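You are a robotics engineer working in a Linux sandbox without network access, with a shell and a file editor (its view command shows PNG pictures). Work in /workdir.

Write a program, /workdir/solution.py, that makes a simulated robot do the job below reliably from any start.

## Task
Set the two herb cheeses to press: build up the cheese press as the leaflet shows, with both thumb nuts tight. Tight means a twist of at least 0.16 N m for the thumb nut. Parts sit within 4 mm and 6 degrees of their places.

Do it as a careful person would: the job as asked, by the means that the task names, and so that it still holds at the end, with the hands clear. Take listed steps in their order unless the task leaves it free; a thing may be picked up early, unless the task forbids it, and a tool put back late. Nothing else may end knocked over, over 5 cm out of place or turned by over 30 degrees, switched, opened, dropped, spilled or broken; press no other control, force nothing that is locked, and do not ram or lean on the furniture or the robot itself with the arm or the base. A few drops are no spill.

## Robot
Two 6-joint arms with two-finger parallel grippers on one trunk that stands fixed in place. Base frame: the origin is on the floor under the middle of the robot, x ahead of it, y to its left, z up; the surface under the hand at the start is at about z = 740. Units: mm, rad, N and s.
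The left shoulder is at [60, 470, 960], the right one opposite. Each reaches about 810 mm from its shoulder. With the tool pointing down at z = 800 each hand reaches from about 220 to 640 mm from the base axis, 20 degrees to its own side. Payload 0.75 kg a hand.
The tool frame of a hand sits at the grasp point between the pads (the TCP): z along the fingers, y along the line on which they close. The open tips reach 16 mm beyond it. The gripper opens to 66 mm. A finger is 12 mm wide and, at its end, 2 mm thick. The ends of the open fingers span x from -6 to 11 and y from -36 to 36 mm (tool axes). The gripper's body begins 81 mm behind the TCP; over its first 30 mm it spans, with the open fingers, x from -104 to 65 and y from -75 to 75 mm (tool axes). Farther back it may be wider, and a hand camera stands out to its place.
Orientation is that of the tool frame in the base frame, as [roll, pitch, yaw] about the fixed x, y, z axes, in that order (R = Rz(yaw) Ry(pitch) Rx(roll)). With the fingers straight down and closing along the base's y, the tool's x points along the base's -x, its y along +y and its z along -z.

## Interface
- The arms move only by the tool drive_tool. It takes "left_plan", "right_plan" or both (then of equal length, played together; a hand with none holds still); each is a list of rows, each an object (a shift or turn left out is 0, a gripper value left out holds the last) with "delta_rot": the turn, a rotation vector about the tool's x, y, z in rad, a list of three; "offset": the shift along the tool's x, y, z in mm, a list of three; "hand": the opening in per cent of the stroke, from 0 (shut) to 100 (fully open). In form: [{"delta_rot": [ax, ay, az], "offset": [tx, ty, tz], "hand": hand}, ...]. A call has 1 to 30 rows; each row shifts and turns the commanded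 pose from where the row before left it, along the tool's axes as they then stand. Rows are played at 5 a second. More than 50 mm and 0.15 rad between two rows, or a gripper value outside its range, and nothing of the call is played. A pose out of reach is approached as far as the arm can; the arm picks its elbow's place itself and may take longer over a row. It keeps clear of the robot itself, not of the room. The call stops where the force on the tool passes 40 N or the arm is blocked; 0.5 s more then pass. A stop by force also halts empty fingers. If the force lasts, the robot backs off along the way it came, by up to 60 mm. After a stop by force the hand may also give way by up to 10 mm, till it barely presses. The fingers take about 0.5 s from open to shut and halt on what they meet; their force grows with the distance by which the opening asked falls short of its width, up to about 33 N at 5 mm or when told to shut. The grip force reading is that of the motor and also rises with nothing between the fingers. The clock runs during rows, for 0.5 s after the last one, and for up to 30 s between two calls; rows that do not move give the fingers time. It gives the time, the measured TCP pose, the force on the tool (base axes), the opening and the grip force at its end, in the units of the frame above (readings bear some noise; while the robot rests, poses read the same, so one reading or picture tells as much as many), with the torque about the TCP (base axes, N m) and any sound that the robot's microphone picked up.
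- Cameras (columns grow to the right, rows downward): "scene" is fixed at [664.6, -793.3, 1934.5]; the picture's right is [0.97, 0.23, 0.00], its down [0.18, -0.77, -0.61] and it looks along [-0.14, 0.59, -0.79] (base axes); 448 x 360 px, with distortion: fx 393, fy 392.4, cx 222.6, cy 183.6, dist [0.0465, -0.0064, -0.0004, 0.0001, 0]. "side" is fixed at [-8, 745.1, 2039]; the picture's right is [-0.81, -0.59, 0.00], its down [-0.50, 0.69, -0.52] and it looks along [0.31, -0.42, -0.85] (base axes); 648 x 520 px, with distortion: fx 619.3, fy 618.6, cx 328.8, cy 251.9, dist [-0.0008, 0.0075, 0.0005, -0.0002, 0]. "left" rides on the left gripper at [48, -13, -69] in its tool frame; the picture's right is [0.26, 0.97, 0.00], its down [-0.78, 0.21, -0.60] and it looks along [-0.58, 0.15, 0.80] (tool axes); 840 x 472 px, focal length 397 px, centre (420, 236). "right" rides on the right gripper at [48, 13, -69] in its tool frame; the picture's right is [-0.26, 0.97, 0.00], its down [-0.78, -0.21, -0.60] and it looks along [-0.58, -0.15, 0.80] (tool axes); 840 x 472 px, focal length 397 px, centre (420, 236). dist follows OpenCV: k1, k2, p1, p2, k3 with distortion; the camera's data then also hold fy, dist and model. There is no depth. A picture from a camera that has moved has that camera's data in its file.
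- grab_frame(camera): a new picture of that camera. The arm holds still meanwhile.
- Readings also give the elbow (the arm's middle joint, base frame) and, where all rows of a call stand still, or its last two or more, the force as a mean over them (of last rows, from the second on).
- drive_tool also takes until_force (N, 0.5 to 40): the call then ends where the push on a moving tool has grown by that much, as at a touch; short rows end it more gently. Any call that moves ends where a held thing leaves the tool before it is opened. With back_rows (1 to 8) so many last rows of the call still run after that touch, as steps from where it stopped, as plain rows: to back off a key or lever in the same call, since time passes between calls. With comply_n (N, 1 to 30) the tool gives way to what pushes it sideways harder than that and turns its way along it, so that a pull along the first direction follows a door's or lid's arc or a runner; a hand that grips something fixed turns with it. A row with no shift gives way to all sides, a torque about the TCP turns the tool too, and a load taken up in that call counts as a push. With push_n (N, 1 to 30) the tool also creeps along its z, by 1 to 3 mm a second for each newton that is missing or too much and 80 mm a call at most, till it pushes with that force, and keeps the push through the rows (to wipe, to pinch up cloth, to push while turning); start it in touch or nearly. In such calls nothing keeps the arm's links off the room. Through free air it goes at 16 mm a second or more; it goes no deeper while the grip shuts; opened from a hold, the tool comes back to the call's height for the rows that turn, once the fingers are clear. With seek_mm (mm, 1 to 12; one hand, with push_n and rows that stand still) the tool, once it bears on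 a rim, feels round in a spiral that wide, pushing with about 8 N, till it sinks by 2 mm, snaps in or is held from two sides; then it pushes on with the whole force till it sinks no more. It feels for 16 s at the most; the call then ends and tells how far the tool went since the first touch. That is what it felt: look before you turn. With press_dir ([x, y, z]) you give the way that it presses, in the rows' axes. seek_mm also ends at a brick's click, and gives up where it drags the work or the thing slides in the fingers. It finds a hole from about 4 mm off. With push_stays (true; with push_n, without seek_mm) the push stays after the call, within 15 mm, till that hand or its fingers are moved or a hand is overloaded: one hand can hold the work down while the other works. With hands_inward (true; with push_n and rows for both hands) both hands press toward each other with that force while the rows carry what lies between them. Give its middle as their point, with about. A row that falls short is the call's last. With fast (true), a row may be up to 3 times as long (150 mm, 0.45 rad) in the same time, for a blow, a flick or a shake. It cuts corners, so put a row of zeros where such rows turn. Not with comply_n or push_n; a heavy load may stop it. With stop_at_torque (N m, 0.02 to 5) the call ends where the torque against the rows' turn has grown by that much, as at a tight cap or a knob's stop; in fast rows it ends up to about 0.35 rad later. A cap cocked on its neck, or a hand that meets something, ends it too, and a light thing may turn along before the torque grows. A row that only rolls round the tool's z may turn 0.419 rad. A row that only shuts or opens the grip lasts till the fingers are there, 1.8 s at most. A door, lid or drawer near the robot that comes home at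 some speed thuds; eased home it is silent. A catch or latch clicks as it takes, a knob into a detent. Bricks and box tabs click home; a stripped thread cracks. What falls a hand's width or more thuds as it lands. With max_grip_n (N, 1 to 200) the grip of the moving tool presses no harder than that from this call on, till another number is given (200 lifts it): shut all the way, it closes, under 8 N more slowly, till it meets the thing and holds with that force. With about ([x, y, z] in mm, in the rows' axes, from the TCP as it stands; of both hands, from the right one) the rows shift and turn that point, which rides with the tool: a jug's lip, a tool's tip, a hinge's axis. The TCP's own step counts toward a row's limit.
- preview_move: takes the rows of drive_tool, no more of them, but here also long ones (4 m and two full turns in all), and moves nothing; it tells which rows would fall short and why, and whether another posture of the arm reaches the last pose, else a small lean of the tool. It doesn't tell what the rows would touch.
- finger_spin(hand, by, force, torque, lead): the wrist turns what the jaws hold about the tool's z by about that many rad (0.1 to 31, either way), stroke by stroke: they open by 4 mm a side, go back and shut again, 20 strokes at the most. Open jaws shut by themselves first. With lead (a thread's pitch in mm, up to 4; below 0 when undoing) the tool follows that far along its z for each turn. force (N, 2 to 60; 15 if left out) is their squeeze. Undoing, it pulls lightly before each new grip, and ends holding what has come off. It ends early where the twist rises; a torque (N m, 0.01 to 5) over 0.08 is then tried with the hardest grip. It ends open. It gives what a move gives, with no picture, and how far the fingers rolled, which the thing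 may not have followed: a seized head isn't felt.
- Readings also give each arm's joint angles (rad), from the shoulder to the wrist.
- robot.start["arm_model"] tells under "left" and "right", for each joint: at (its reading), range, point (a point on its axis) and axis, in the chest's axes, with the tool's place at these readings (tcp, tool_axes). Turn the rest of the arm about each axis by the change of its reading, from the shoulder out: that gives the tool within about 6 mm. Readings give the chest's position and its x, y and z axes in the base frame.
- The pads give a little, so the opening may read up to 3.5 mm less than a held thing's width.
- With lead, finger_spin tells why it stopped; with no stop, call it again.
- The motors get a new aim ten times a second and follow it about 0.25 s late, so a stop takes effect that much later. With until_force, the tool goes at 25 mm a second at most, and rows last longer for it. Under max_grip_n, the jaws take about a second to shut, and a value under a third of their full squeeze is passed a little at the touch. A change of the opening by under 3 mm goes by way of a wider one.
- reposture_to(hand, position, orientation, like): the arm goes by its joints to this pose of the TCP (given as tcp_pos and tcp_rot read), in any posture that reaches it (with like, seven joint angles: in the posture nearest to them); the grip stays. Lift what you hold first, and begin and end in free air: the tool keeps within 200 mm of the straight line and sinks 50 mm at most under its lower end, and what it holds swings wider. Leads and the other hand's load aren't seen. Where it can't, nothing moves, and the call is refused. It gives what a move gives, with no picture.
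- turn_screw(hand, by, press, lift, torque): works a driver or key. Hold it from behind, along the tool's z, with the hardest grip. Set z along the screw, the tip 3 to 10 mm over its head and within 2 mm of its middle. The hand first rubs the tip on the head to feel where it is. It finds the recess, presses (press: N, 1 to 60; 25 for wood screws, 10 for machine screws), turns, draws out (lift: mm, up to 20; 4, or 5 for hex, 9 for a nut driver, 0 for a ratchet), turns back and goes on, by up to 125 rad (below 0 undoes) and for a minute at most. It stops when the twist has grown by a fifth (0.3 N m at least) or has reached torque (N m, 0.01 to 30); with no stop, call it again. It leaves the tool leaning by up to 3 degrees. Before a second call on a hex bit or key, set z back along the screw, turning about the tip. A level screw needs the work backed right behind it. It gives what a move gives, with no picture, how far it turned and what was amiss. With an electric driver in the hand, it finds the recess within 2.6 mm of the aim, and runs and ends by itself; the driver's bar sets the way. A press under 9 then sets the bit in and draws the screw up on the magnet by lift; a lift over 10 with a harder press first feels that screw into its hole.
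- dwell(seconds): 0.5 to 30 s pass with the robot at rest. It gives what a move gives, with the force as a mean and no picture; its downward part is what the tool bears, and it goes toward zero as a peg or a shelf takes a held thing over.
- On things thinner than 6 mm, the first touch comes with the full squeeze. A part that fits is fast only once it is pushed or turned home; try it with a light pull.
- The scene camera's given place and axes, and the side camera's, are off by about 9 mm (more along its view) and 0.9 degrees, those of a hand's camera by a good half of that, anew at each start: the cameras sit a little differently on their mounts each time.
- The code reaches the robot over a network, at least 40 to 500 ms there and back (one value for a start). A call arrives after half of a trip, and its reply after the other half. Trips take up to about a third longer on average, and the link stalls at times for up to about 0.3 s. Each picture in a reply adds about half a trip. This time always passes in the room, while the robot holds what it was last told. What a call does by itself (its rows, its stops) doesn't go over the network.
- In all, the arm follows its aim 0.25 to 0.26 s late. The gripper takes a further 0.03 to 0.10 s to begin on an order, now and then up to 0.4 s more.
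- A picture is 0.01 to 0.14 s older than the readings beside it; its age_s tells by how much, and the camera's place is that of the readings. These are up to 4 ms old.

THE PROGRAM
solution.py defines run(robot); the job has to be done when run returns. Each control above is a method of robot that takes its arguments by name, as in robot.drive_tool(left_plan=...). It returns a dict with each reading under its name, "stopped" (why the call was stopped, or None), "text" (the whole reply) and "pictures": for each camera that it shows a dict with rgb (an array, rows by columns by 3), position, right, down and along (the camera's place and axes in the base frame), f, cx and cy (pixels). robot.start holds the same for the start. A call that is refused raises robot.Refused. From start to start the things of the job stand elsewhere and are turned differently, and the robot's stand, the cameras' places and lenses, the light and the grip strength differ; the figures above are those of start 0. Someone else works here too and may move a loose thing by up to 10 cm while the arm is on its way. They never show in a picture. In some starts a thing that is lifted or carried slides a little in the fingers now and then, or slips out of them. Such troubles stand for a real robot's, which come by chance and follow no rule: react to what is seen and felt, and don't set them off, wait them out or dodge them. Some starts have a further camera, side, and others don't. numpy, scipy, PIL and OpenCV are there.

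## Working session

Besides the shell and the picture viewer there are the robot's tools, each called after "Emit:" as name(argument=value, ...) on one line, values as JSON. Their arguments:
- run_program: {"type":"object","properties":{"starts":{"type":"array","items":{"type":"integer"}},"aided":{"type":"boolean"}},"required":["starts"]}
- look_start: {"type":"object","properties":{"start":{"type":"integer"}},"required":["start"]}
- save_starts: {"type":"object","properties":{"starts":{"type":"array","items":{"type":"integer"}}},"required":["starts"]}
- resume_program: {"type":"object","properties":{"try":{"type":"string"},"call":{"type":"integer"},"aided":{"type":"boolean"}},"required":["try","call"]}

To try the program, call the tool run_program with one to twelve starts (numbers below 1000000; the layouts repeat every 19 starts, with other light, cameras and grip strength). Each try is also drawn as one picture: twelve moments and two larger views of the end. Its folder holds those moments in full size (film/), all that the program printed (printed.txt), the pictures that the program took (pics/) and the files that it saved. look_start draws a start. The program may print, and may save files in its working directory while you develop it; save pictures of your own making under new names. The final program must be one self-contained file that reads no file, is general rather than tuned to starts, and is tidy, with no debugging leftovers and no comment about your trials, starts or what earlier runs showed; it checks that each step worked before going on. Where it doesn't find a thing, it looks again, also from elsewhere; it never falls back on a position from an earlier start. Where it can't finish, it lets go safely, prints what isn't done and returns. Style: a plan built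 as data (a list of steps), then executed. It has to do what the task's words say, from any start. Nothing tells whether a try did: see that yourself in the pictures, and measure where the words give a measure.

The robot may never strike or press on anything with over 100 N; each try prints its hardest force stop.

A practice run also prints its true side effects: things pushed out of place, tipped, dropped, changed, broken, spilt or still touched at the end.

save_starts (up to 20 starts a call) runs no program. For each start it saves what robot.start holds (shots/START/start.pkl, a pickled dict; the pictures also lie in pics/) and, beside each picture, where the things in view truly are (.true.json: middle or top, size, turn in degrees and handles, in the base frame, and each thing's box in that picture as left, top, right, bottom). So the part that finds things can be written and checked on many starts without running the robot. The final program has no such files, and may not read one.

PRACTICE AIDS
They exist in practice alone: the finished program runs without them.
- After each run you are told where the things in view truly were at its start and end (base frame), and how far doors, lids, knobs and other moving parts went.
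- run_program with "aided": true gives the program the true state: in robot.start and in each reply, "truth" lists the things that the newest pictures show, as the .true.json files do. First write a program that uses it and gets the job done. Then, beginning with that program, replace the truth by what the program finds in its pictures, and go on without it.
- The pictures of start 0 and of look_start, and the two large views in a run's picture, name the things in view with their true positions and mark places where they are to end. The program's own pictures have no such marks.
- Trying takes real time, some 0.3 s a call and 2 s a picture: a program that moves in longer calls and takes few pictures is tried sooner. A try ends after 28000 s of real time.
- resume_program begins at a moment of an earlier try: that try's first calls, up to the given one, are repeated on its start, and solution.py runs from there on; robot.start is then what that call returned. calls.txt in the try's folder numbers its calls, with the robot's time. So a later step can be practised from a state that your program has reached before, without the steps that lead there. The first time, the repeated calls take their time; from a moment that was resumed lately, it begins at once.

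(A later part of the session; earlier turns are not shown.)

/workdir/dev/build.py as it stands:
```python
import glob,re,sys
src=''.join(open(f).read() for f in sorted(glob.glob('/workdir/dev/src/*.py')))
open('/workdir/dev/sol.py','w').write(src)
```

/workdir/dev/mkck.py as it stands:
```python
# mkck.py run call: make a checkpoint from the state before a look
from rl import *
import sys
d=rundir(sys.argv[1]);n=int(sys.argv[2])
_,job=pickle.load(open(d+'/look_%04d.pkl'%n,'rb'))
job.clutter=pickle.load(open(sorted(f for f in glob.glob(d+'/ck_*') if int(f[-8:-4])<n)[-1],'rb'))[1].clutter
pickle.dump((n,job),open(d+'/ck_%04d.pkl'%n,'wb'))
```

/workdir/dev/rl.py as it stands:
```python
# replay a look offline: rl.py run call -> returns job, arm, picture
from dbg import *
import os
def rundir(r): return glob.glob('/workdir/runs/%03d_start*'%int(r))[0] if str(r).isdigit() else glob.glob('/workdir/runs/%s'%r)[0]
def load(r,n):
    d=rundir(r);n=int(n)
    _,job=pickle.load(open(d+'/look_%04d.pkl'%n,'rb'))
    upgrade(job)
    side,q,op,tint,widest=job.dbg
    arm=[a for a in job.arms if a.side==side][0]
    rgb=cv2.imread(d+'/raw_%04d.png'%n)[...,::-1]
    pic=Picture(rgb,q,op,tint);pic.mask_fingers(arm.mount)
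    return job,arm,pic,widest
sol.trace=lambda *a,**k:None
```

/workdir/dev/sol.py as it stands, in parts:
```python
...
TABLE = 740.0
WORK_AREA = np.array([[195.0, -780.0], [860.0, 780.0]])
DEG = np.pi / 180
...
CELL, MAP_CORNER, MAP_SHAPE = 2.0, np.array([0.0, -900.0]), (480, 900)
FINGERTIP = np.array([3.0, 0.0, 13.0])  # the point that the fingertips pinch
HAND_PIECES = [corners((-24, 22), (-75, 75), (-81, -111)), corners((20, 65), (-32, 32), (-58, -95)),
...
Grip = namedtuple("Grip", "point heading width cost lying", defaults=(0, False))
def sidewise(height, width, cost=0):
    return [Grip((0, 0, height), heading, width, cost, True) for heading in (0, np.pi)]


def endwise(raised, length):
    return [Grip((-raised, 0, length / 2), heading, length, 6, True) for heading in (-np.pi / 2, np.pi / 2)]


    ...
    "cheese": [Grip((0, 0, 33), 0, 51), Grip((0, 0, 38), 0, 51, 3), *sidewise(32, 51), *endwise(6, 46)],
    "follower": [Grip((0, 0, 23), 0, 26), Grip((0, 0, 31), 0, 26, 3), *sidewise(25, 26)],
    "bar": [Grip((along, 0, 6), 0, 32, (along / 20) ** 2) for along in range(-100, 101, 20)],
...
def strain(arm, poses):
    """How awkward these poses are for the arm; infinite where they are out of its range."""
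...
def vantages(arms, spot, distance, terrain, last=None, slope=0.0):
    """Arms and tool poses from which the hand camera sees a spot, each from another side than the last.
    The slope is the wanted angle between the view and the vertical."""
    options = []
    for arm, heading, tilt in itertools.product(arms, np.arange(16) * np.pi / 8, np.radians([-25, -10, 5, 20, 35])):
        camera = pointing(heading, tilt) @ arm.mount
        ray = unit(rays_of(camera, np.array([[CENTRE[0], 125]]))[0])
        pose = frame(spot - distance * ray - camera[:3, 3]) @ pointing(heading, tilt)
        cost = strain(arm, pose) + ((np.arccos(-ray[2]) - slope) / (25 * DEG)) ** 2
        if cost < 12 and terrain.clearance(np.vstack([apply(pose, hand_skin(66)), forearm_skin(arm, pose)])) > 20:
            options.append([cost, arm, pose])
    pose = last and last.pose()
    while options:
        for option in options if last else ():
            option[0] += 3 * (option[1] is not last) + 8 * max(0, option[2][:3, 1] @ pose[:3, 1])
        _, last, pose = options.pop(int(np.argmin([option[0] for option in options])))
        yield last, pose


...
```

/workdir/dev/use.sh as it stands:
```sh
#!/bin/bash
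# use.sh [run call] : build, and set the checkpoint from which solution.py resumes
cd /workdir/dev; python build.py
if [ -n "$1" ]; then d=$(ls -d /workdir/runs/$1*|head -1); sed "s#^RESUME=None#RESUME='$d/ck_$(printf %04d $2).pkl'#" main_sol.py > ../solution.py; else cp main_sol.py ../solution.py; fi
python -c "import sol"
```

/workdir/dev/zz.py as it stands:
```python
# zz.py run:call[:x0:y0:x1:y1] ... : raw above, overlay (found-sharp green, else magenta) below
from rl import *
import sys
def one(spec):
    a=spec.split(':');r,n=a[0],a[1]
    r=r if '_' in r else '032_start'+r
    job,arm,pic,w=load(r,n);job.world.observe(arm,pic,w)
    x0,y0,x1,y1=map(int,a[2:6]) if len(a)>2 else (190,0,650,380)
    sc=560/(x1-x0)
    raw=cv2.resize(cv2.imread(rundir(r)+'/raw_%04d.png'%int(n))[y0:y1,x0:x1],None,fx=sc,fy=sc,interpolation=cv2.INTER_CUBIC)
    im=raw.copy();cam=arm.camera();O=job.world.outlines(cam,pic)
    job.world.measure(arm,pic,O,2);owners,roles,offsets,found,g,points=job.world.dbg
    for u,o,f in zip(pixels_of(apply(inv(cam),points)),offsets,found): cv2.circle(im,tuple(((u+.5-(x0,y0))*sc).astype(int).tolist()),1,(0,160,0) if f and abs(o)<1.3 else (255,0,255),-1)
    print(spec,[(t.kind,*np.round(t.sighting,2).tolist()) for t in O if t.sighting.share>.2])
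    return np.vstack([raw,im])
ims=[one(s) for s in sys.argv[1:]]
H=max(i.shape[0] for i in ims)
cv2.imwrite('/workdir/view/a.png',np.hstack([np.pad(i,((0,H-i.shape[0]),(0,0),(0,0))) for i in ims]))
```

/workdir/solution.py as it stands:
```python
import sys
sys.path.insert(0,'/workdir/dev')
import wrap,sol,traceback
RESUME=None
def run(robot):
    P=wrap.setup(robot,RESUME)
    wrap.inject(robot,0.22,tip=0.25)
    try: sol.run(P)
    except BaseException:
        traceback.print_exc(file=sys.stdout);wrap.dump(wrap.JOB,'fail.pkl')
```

```bash
cd /workdir/dev; grep -E "^436 guess" /workdir/runs/048_start132/trace.txt; ls /workdir/runs/048_start132/look_04[23]*; grep -n "WORK_AREA" src/*.py | head; python zz.py $(ls /workdir/runs/048_start132/look_04[3]* | head -3 | sed 's/.*look_0*\([0-9]*\).pkl/048_start132:\1/')
```

```text
436 guess start=[424.34 63.35 811.73] at=[420.97 58.87 787.45] axis=[0.09 -0.09 0.99] sighting=(0.45 0.35 0.00 0.00 -41.00) gain=-29.40
436 guess start=[198.48 -140.88 740.00] at=[202.78 -134.63 760.97] axis=[-0.12 -0.03 0.99] sighting=(2.82 0.17 0.53 0.48 -201.20) gain=-206.20
436 guess start=[199.22 -146.65 768.69] at=[198.23 -141.42 765.71] axis=[0.26 0.87 -0.42] sighting=(2.27 0.47 0.68 0.62 -54.00) gain=-42.20
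436 guess start=[204.44 -152.44 786.69] at=[198.20 -141.42 765.68] axis=[0.26 0.87 -0.42] sighting=(2.27 0.50 0.68 0.62 -47.00) gain=-44.20
436 guess start=[202.09 -134.92 758.00] at=[202.82 -134.49 760.26] axis=[-0.11 -0.03 0.99] sighting=(2.83 0.13 0.55 0.48 -207.80) gain=-211.40
/workdir/runs/048_start132/look_0420.pkl
/workdir/runs/048_start132/look_0422.pkl
/workdir/runs/048_start132/look_0425.pkl
/workdir/runs/048_start132/look_0428.pkl
/workdir/runs/048_start132/look_0431.pkl
/workdir/runs/048_start132/look_0433.pkl
/workdir/runs/048_start132/look_0436.pkl
/workdir/runs/048_start132/look_0439.pkl
src/a_geometry.py:19:WORK_AREA = np.array([[195.0, -780.0], [860.0, 780.0]])
src/d_world.py:184:    spots = apply(inv(camera), corners(*(np.linspace(*span, 30) for span in WORK_AREA.T), (TABLE + 10,)))
src/e_planning.py:69:        unknown[:cells_of(WORK_AREA[0] + 40)[0]] = unknown[:, self.as_map(self.bare).sum(0) * CELL < 200] = 0
src/e_planning.py:74:        heights[:cells_of(WORK_AREA[0] - 10)[0]] = 110  # the slab that carries the arms
048_start132:431 [('bar', 0.39, 0.89, 0.98, 0.98, 29.2), ('washer', 1.0, 0.57, 1.0, 1.0, 8.7), ('slate', 0.7, 0.79, 0.96, 0.96, 29.2), ('nut', 0.64, 0.71, 1.0, 1.0, 17.05), ('washer', 0.25, 0.57, 0.86, 0.86, 0.2), ('base', 0.71, 0.8, 1.0, 1.0, 39.4), ('tray', 0.7, 0.6, 0.79, 0.79, 27.6), ('grid', 0.35, 0.66, 0.78, 0.78, 1.6), ('mould', 0.79, 0.63, 1.0, 1.0, 25.25), ('mould', 0.77, 0.71, 1.0, 1.0, 30.2), ('cheese', 0.55, 0.75, 1.0, 1.0, 5.6), ('cheese', 0.43, 0.92, 1.0, 1.0, 6.2)]
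048_start132:433 [('base', 0.37, 0.65, 1.0, 0.94, 18.2), ('tray', 0.39, 0.53, 0.41, 0.41, -8.25), ('mould', 0.2, 0.85, 1.0, 1.0, 17.8)]
048_start132:436 [('nut', 0.83, 0.6, 1.0, 1.0, 7.0), ('bar', 0.62, 0.75, 1.0, 1.0, 28.1), ('washer', 1.0, 0.82, 1.0, 1.0, 10.7), ('spring', 1.0, 0.91, 1.0, 1.0, 11.2), ('slate', 0.68, 0.81, 1.0, 1.0, 28.4), ('nut', 0.73, 0.8, 1.0, 1.0, 19.15), ('follower', 0.9, 0.78, 1.0, 1.0, 17.6), ('base', 0.22, 0.57, 0.98, 0.95, 6.2), ('tray', 0.32, 0.43, 0.22, 0.22, -25.45), ('grid', 0.28, 0.59, 0.78, 0.78, -1.4), ('washer', 1.0, 0.46, 1.0, 0.82, 5.15)]
```

View /workdir/view/a.png

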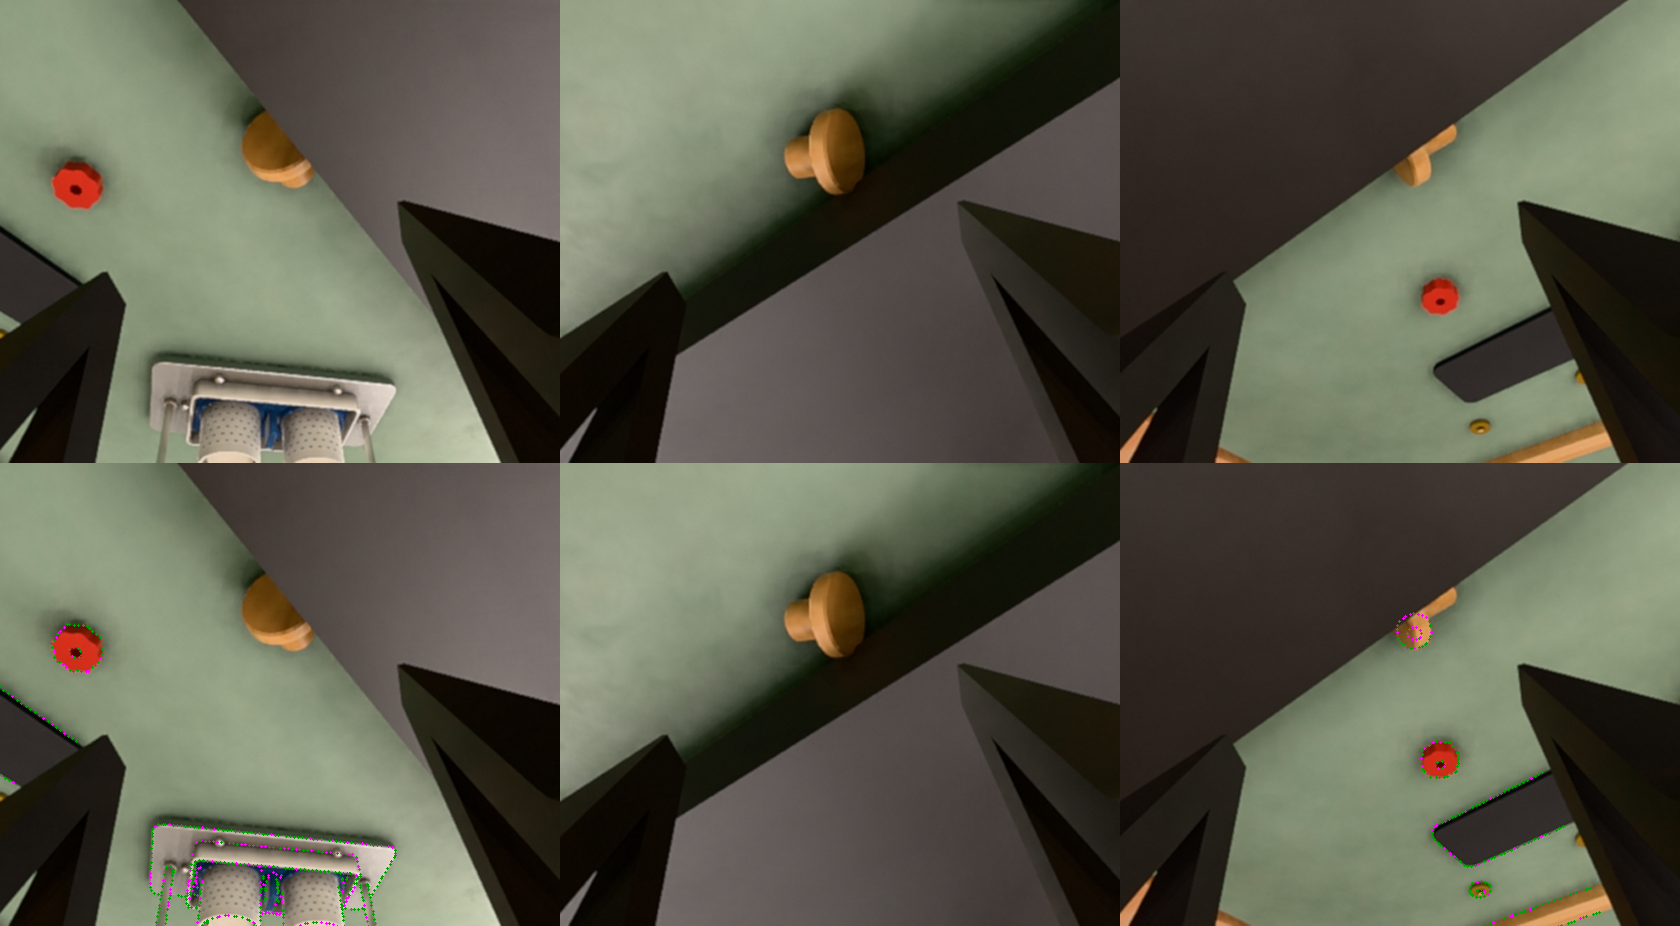

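```bash
cd /workdir/dev; python - <<'E'
import sys; sys.path.insert(0,'/workdir/dev'); from edit import *
sub('e_planning',
("""        cost = strain(arm, pose) + ((np.arccos(-ray[2]) - slope) / (25 * DEG)) ** 2
""","""        over_slab = (spot + (TABLE + SLAB_HEIGHT - spot[2]) * ray / ray[2])[0] < min(spot[0], WORK_AREA[0, 0] + 20)
        cost = strain(arm, pose) + ((np.arccos(-ray[2]) - slope) / (25 * DEG)) ** 2 + 12 * (over_slab and ray[0] > 0)
"""),
("""[0]] = 110  # the slab that carries the arms""","""[0]] = SLAB_HEIGHT"""),
("""FINGERTIP = np.array([3.0, 0.0, 13.0])""","""SLAB_HEIGHT = 110  # of the slab that carries the arms, along the near side of the work area
FINGERTIP = np.array([3.0, 0.0, 13.0])"""),
("""Grip((0, 0, 31), 0, 26, 3), *sidewise(25, 26)],""","""Grip((0, 0, 31), 0, 26, 3), *sidewise(25, 26), *endwise(6, 40)],"""))
E
python build.py; python mkck.py 048_start132 425;  ./use.sh 048_start132 425; sed -i 's/#EXTRA/del sol.PLAN[9:]; P.limit=P.n+400/' ../solution.py
cd /workdir/runs; F=' (lower|lift|guess|slide|stroke|wring|bear|hover) '; awk '/step name=fit the first washer/{f=0} /step name=fit the second spring/{f=1} f' 048_start130/trace.txt | grep -v -E "$F" | sed 's/press=.*//; s/inhand.*//' | cut -c1-170 | head -56
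```

```text
849 step name=fit the second spring t=1402.30 cpu=137.85 wall=976.10
849 plan arm=right cost=6.70 direct=True tilt=31.00 slant=(0 0 0) at=[520.74 -373.26 740.09] lie=0.17 grip=((0 0 14) 0 17.40 0 False)
869 down short=-0.98
870 shut opening=17.40
873 truth kind=spring err=[-2.72 4.36 0.64] yaw=0.00 tilt=(1.00 1.26) 
873 held sighting=(0.70 0.84 0.89 0.89 19.20) at=[10.26 -0.03 22.12] axis=[-0.51 0.00 -0.86] 
880 truth kind=spring err=[-1.69 5.16 1.21] yaw=0.00 tilt=(1.00 0.10) 
880 held sighting=(0.70 0.82 0.89 0.89 18.20) at=[10.26 -0.02 22.13] axis=[-0.51 -0.00 -0.86] 
889 jiggle force=[-0.60 -0.50 2.90]
891 truth kind=spring err=[-1.68 4.39 1.72] yaw=0.00 tilt=(1.00 0.18) 
891 held sighting=(0.61 0.84 0.92 0.92 18.00) at=[10.46 -0.00 21.86] axis=[-0.53 -0.00 -0.85] 
891 placed short=49.73 error=[3.60 1.89 49.88] tilt=0.18
894 truth kind=spring err=[-2.30 4.26 1.16] yaw=0.00 tilt=(2.00 2.43) 
894 held sighting=(0.66 0.83 0.87 0.87 16.40) at=[10.81 -0.04 21.56] axis=[-0.56 -0.00 -0.83] 
901 truth kind=spring err=[-2.67 4.37 0.50] yaw=0.00 tilt=(1.00 0.29) 
901 held sighting=(0.66 0.81 0.89 0.89 16.40) at=[10.78 -0.03 21.60] axis=[-0.56 -0.00 -0.83] 
914 jiggle force=[-3.20 -2.60 -0.20]
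916 truth kind=spring err=[-2.19 4.80 0.91] yaw=0.00 tilt=(2.00 1.14) 
916 held sighting=(0.67 0.76 0.89 0.83 13.40) at=[10.80 -0.03 21.59] axis=[-0.56 0.00 -0.83] 
916 placed short=50.71 error=[6.13 0.19 50.70] tilt=1.14
919 truth kind=spring err=[-2.38 4.89 1.20] yaw=0.00 tilt=(1.00 0.60) 
919 held sighting=(0.65 0.81 0.91 0.91 16.80) at=[10.87 -0.05 21.53] axis=[-0.57 0.00 -0.82] 
927 truth kind=spring err=[-2.17 5.03 1.19] yaw=0.00 tilt=(1.00 0.20) 
927 held sighting=(0.65 0.85 0.91 0.91 18.80) at=[10.85 -0.04 21.56] axis=[-0.56 0.00 -0.83] 
935 jiggle force=[0.50 0.20 -0.30]
939 jiggle force=[2.70 1.60 2.90]
941 jiggle force=[0.30 -0.70 3.50]
944 jiggle force=[2.60 1.80 2.40]
946 jiggle force=[-1.20 -0.80 3.70]
948 jiggle force=[2.10 1.00 3.60]
950 jiggle force=[-0.20 0.20 1.00]
952 truth kind=spring err=[-2.14 6.71 1.46] yaw=0.00 tilt=(5.00 4.31) 
952 held sighting=(0.55 0.87 0.93 0.93 18.00) at=[10.91 -0.04 21.49] axis=[-0.56 -0.00 -0.83] 
963 jiggle force=[-1.00 0.40 1.30]
967 jiggle force=[-1.40 -0.40 1.10]
970 jiggle force=[0.50 0.60 0.10]
974 jiggle force=[-0.20 0.80 1.00]
979 truth kind=spring err=[-2.82 12.13 0.96] yaw=0.00 tilt=(1.00 1.05) 
979 held sighting=(0.62 0.84 0.88 0.88 16.60) at=[10.88 0.00 21.58] axis=[-0.56 -0.00 -0.83] 
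979 placed short=1.48 error=[-3.43 12.38 1.63] tilt=1.05
982 truth kind=spring err=[-2.48 11.88 1.25] yaw=0.00 tilt=(1.00 0.77) 
982 held sighting=(0.62 0.86 0.96 0.96 21.60) at=[10.91 0.02 21.60] axis=[-0.57 -0.01 -0.82] 
989 truth kind=spring err=[-2.13 11.04 0.30] yaw=0.00 tilt=(1.00 0.08) 
989 held sighting=(0.63 0.83 0.90 0.90 17.20) at=[10.88 0.04 21.61] axis=[-0.56 -0.01 -0.83] 
999 jiggle force=[-2.50 -2.70 -0.40]
1002 jiggle force=[-1.50 -2.10 0.80]
1004 jiggle force=[0.90 0.50 1.60]
1006 jiggle force=[-0.40 -0.20 -0.10]
1008 jiggle force=[-1.70 -2.70 0.10]
1010 truth kind=spring err=[-1.41 12.18 1.02] yaw=0.00 tilt=(4.00 3.54) 
1010 held sighting=(0.54 0.86 0.86 0.86 14.40) at=[10.97 0.05 21.55] axis=[-0.56 -0.01 -0.83] 
1025 jiggle force=[-2.00 -1.10 0.50]
1029 truth kind=spring err=[0.73 15.60 1.04] yaw=0.00 tilt=(1.00 1.17) 
1029 held sighting=(0.48 0.97 0.92 0.92 19.40) at=[10.97 0.05 21.55] axis=[-0.56 -0.01 -0.83] 
1029 placed short=1.55 error=[-3.24 7.32 1.56] tilt=1.17
1030 SETBACK why=the spring does not go into its place
```

Emit:
resume_program(try="048_start132", call=425, aided=true)

```text
start 132: the program ran to its end; ended at 970 s after 157 calls; force stops 0; side effects: none; picture: runs/049_start132/film.png
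truly, at the start (base frame, mm): cheese press base middle [396.0, 91.0, 830.0], turned -49.0 degrees; whey tray middle [370.0, 441.0, 751.0], turned 132.0 degrees; draining grid middle [601.0, 178.0, 757.0], turned -91.0 degrees; pressing bar middle [635.0, -231.0, 748.0], turned -92.0 degrees; cheese mould middle [678.0, 367.0, 770.0], turned -50.0 degrees; herb cheese middle [460.0, -484.0, 763.0], turned -131.0 degrees; wooden follower middle [722.0, -283.0, 760.0], turned 8.0 degrees; press spring middle [537.0, -469.0, 758.0], turned -38.0 degrees; brass washer middle [526.0, -148.0, 743.0], turned -132.0 degrees; cheese mould middle [363.0, 279.0, 770.0], turned 2.0 degrees; herb cheese middle [360.0, -301.0, 763.0], turned 159.0 degrees; wooden follower middle [292.0, -117.0, 760.0], turned -91.0 degrees; press spring middle [577.0, -102.0, 758.0], turned -15.0 degrees; brass washer middle [537.0, -284.0, 743.0], turned 23.0 degrees; thumb nut middle [688.0, -420.0, 749.0], turned -76.0 degrees; thumb nut middle [332.0, -203.0, 749.0], turned 47.0 degrees
truly, at the end (base frame, mm): cheese press base middle [396.0, 91.0, 830.0], turned -49.0 degrees; whey tray middle [396.0, 92.0, 764.0], turned 131.0 degrees; draining grid middle [396.0, 92.0, 774.0], turned -48.0 degrees; pressing bar middle [635.0, -231.0, 748.0], turned -92.0 degrees; cheese mould middle [368.0, 124.0, 792.0], turned 113.0 degrees; wooden follower middle [424.0, 58.0, 832.0], turned 44.0 degrees; press spring middle [537.0, -469.0, 758.0], turned -38.0 degrees; brass washer middle [526.0, -148.0, 743.0], turned -132.0 degrees; cheese mould middle [424.0, 59.0, 792.0], turned 23.0 degrees; herb cheese middle [423.0, 61.0, 789.0], turned -15.0 degrees; wooden follower middle [368.0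, 124.0, 832.0], turned 52.0 degrees; press spring middle [577.0, -102.0, 758.0], turned -15.0 degrees; brass washer middle [537.0, -284.0, 743.0], turned 23.0 degrees; thumb nut middle [688.0, -420.0, 749.0], turned -76.0 degrees; thumb nut middle [332.0, -203.0, 749.0], turned 47.0 degrees; lollipop middle [360.0, 865.0, 780.0], turned -90.0 degrees
The cheeses are set to press.
```

```bash
cd /workdir/dev; grep -E " (plan|examined) " /workdir/runs/049_start132/trace.txt | cut -c1-180; awk '$1>=760 && $1<=1045' /workdir/runs/048_start130/trace.txt | grep -E " (held|step|seat|SETBACK|truth) " | sed 's/sighting.*press/press/; s/yaw.*base/base/' | cut -c1-120 | head -60; python zz.py 048_start130:873 048_start130:880 048_start130:989
```

```text
432 examined spot=[424.21 63.49 811.67] found=None axis=None
443 examined spot=[198.71 -141.60 766.15] found=[198.05 -141.56 765.84] axis=[0.26 0.87 -0.42]
443 plan arm=right cost=7.19 direct=True tilt=-54.00 slant=(0 0 0) at=[721.72 -282.01 740.14] lie=0.16 grip=((0 0 25) 0 26 0 True)
490 plan arm=right cost=13.85 direct=False tilt=22.00 slant=(0 0 0) at=[196.52 -146.75 768.34] lie=114.78 grip=((-6 0 20.00) 1.57 40 6 True)
527 plan arm=right cost=19.84 direct=True tilt=-22.00 slant=(0 0 0) at=[255.26 33.57 768.04] lie=114.71 grip=((0 0 25) 0 26 0 True)
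767 truth kind=bar err=[-0.84 0.51 -0.27] base=True
767 held press=(1.06 0.74 0.97 0.95 79.50)
770 truth kind=bar err=[-0.51 -0.54 0.32] base=True
770 held press=(0.98 0.72 0.95 0.95 63.10)
775 truth kind=bar err=[-0.74 -0.30 -0.13] base=True
775 held press=(0.98 0.76 0.96 0.95 68.65)
791 truth kind=bar err=[-1.20 -0.01 0.53] base=True
791 held press=(1.11 0.70 0.96 0.92 72.25)
800 seat sighting=(1.57 0.86 1.00 0.96 137.95) error=[0.79 0.44 -0.00] home=[0.79 0.44 112.00]
800 step name=fit the first spring t=1339.70 cpu=132.11 wall=928.26
821 truth kind=spring err=[-0.21 -0.17 -0.30] base=True
821 held press=(2.30 0.78 0.95 0.94 172.75)
828 truth kind=spring err=[-0.41 0.57 0.00] base=True
828 held press=(2.05 0.74 0.98 0.96 148.60)
842 truth kind=spring err=[0.12 0.45 -0.81] base=True
842 held press=(1.39 0.71 0.95 0.93 87.05)
849 seat sighting=(1.89 0.82 0.92 0.92 30.00) error=[-0.26 -1.10 0.14] home=[-105.26 -1.10 128.14]
849 step name=fit the second spring t=1402.30 cpu=137.85 wall=976.10
873 truth kind=spring err=[-2.72 4.36 0.64] base=True
873 held press=(0.06 0.00 0.50 0.14 -12.60)
880 truth kind=spring err=[-1.69 5.16 1.21] base=True
880 held press=(0.14 0.17 0.57 0.14 -13.75)
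891 truth kind=spring err=[-1.68 4.39 1.72] base=True
891 held press=(0.15 0.18 0.59 0.18 -13.60)
894 truth kind=spring err=[-2.30 4.26 1.16] base=True
894 held press=(0.04 0.22 0.00 0.00 -10.60)
901 truth kind=spring err=[-2.67 4.37 0.50] base=True
901 held press=(0.09 0.11 0.61 0.22 -12.35)
916 truth kind=spring err=[-2.19 4.80 0.91] base=True
916 held press=(0.09 0.05 0.61 0.17 -13.50)
919 truth kind=spring err=[-2.38 4.89 1.20] base=True
919 held press=(0.00 0.00 0.00 0.00 0.00)
927 truth kind=spring err=[-2.17 5.03 1.19] base=True
927 held press=(0.11 0.13 0.60 0.20 -13.45)
952 truth kind=spring err=[-2.14 6.71 1.46] base=True
952 held press=(0.20 0.16 0.61 0.13 -14.35)
979 truth kind=spring err=[-2.82 12.13 0.96] base=True
979 held press=(0.24 0.33 0.65 0.12 -11.30)
982 truth kind=spring err=[-2.48 11.88 1.25] base=True
982 held press=(0.00 0.00 0.00 0.00 0.00)
989 truth kind=spring err=[-2.13 11.04 0.30] base=True
989 held press=(0.12 0.19 0.45 0.10 -14.90)
1010 truth kind=spring err=[-1.41 12.18 1.02] base=True
1010 held press=(0.20 0.11 0.55 0.09 -17.10)
1029 truth kind=spring err=[0.73 15.60 1.04] base=True
1029 held press=(0.22 0.15 0.51 0.00 -25.95)
1030 SETBACK why=the spring does not go into its place
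1032 truth kind=spring err=[0.44 14.53 -0.23] base=True
1032 held press=(0.66 0.26 0.58 0.48 -69.90)
048_start130:873 [('spring', 0.7, 0.86, 0.89, 0.89, 20.2)]
048_start130:880 [('spring', 0.7, 0.74, 0.89, 0.89, 13.2)]
048_start130:989 [('spring', 0.63, 0.8, 0.9, 0.9, 15.6)]
```

View /workdir/view/a.png

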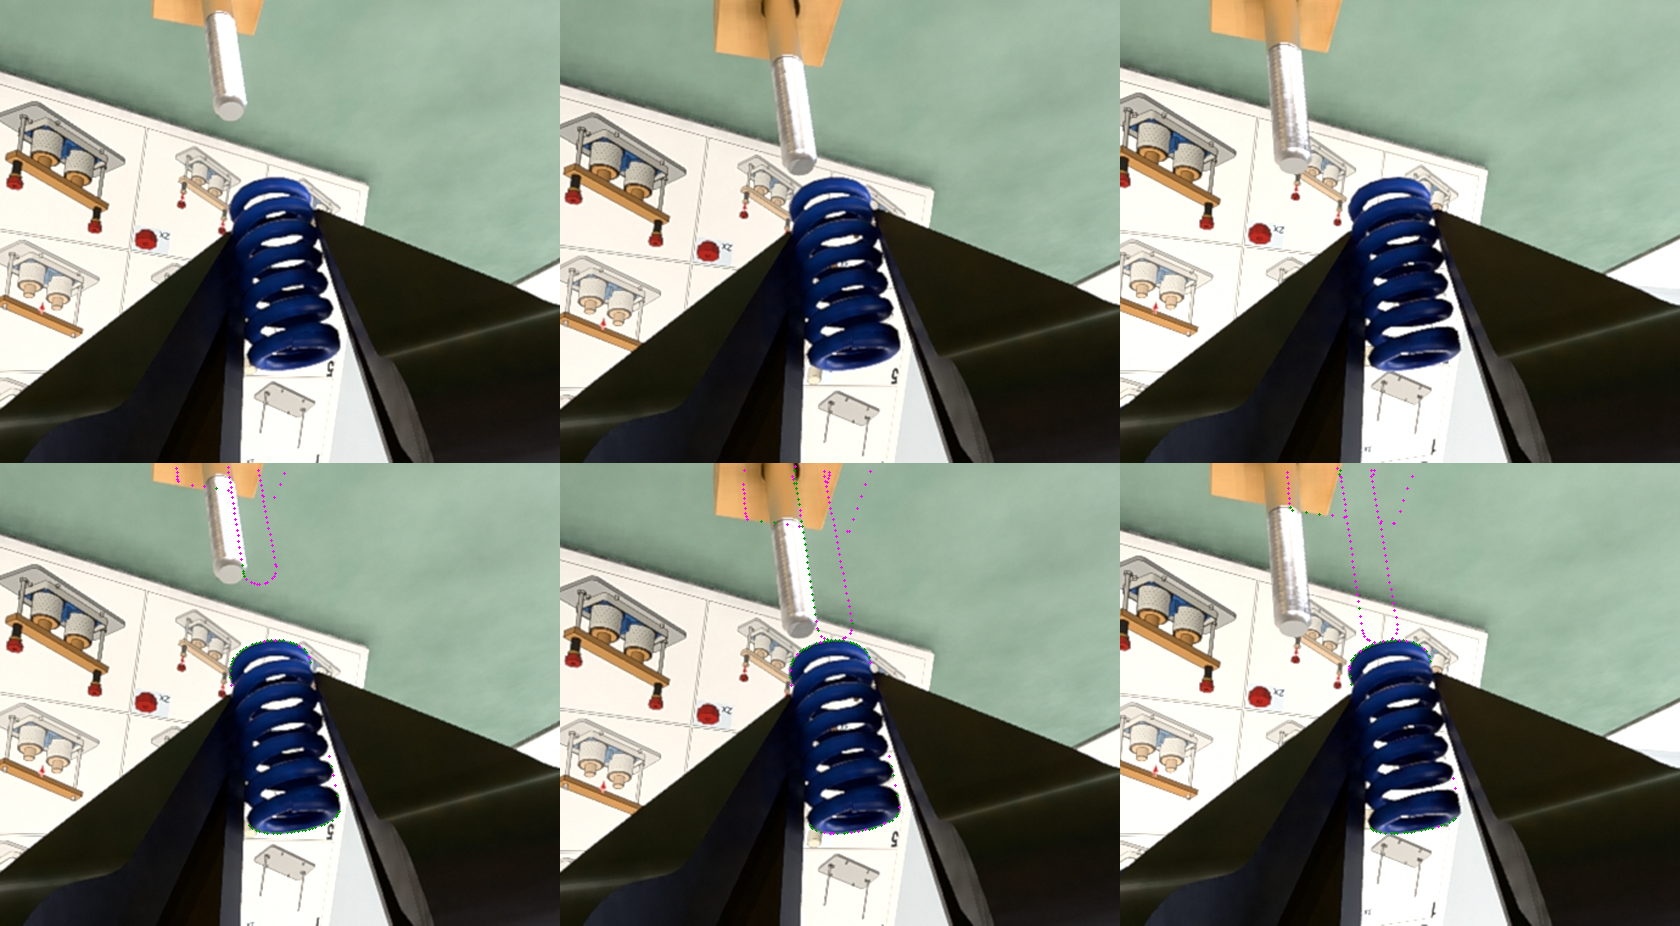

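```bash
cd /workdir/dev; ls; wc -l src/*; grep -n "def press_seen" -A 25 src/*.py
```

```text
__pycache__
a.out
b.out
ba.pkl
ba.py
build.py
cal.py
col.pkl
dbg.py
e1.py
e2.py
e3.py
e4.py
e5.py
e6.py
e7.py
edit.py
evo.py
final.py
fing.pkl
jump.py
kin0.py
lab.py
lib0.py
lib1.py
loc.py
lw.sh
main_sol.py
mkck.py
mon.sh
ortho.py
ov.py
res.py
res2.py
rl.py
rs.py
sheet.py
sol.py
sol_old.py
solution_039.py
src
src_bak1
src_bak10
src_bak11
src_bak2
src_bak3
src_bak4
src_bak5
src_bak6
src_bak7
src_bak8
src_bak9
st2.py
t1.py
t10.py
t11.py
t12.py
t13.py
t14.py
t15.py
t16.out
t16.py
t16a.out
t16b.out
t17.py
t18.py
t19.py
t2.py
t20.py
t21.py
t22.py
t3.py
t30.py
t31.py
t4.py
t40.py
t41.py
t42.py
t43.py
t5.py
t50.py
t51.py
t52.py
t53.py
t54.py
t6.py
t7.py
t8.py
t81.py
t82.py
t83.py
t84.py
t9.py
tj.py
top.py
use.sh
vis0.py
wrap.py
zoom.py
zz.py
    86 src/a_geometry.py
   149 src/b_shapes.py
   288 src/c_vision.py
   631 src/d_world.py
   340 src/e_planning.py
   204 src/f_arm.py
   685 src/g_job.py
  2383 total
src/g_job.py:136:    def press_seen(self):
src/g_job.py-137-        """Whether the last picture agrees with where the press is thought to stand."""
src/g_job.py-138-        sighting = pooled([part.sighting for part in self.parts.values()])
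src/g_job.py-139-        return sighting.share < 0.15 or sighting.sharp > 0.33
src/g_job.py-140-
src/g_job.py-141-    def find_press(self):
src/g_job.py-142-        """Look at the press from above, and enter it anew if it has been moved."""
src/g_job.py-143-        base = self.parts["base"]
src/g_job.py-144-        for arm, pose in itertools.islice(vantages(self.arms, base.pose()[:3, 3], 430, self.terrain()), 5):
src/g_job.py-145-            self.travel(arm, pose, 66)
src/g_job.py-146-            self.world.doubt(base, 4 * JOSTLED)
src/g_job.py-147-            _, picture = self.look(arm, 26)
src/g_job.py-148-            if base.seen() and self.press_seen():
src/g_job.py-149-                return
src/g_job.py-150-            unexplained = self.world.unexplained(arm.camera(), picture, [])
src/g_job.py-151-            for _, found, kind in self.world.discover(arm.camera(), *unexplained):
src/g_job.py-152-                if kind == "base":
src/g_job.py-153-                    for other in self.world.things[:]:
src/g_job.py-154-                        if other.parent is None and not other.pinned and base.prisms[0].distance(
src/g_job.py-155-                                apply(inv(found), other.pose()[:3, 3])) < 5:
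src/g_job.py-156-                            self.world.drop(other)
src/g_job.py-157-                    self.world.put(base, turned_like(kind, found, base.pose()), ON_TABLE)
src/g_job.py-158-                    self.world.fit(arm, picture, 26)
src/g_job.py-159-        raise Setback("the press was not found again")
src/g_job.py-160-
src/g_job.py-161-    def examine(self, kind, spot, hints):
```

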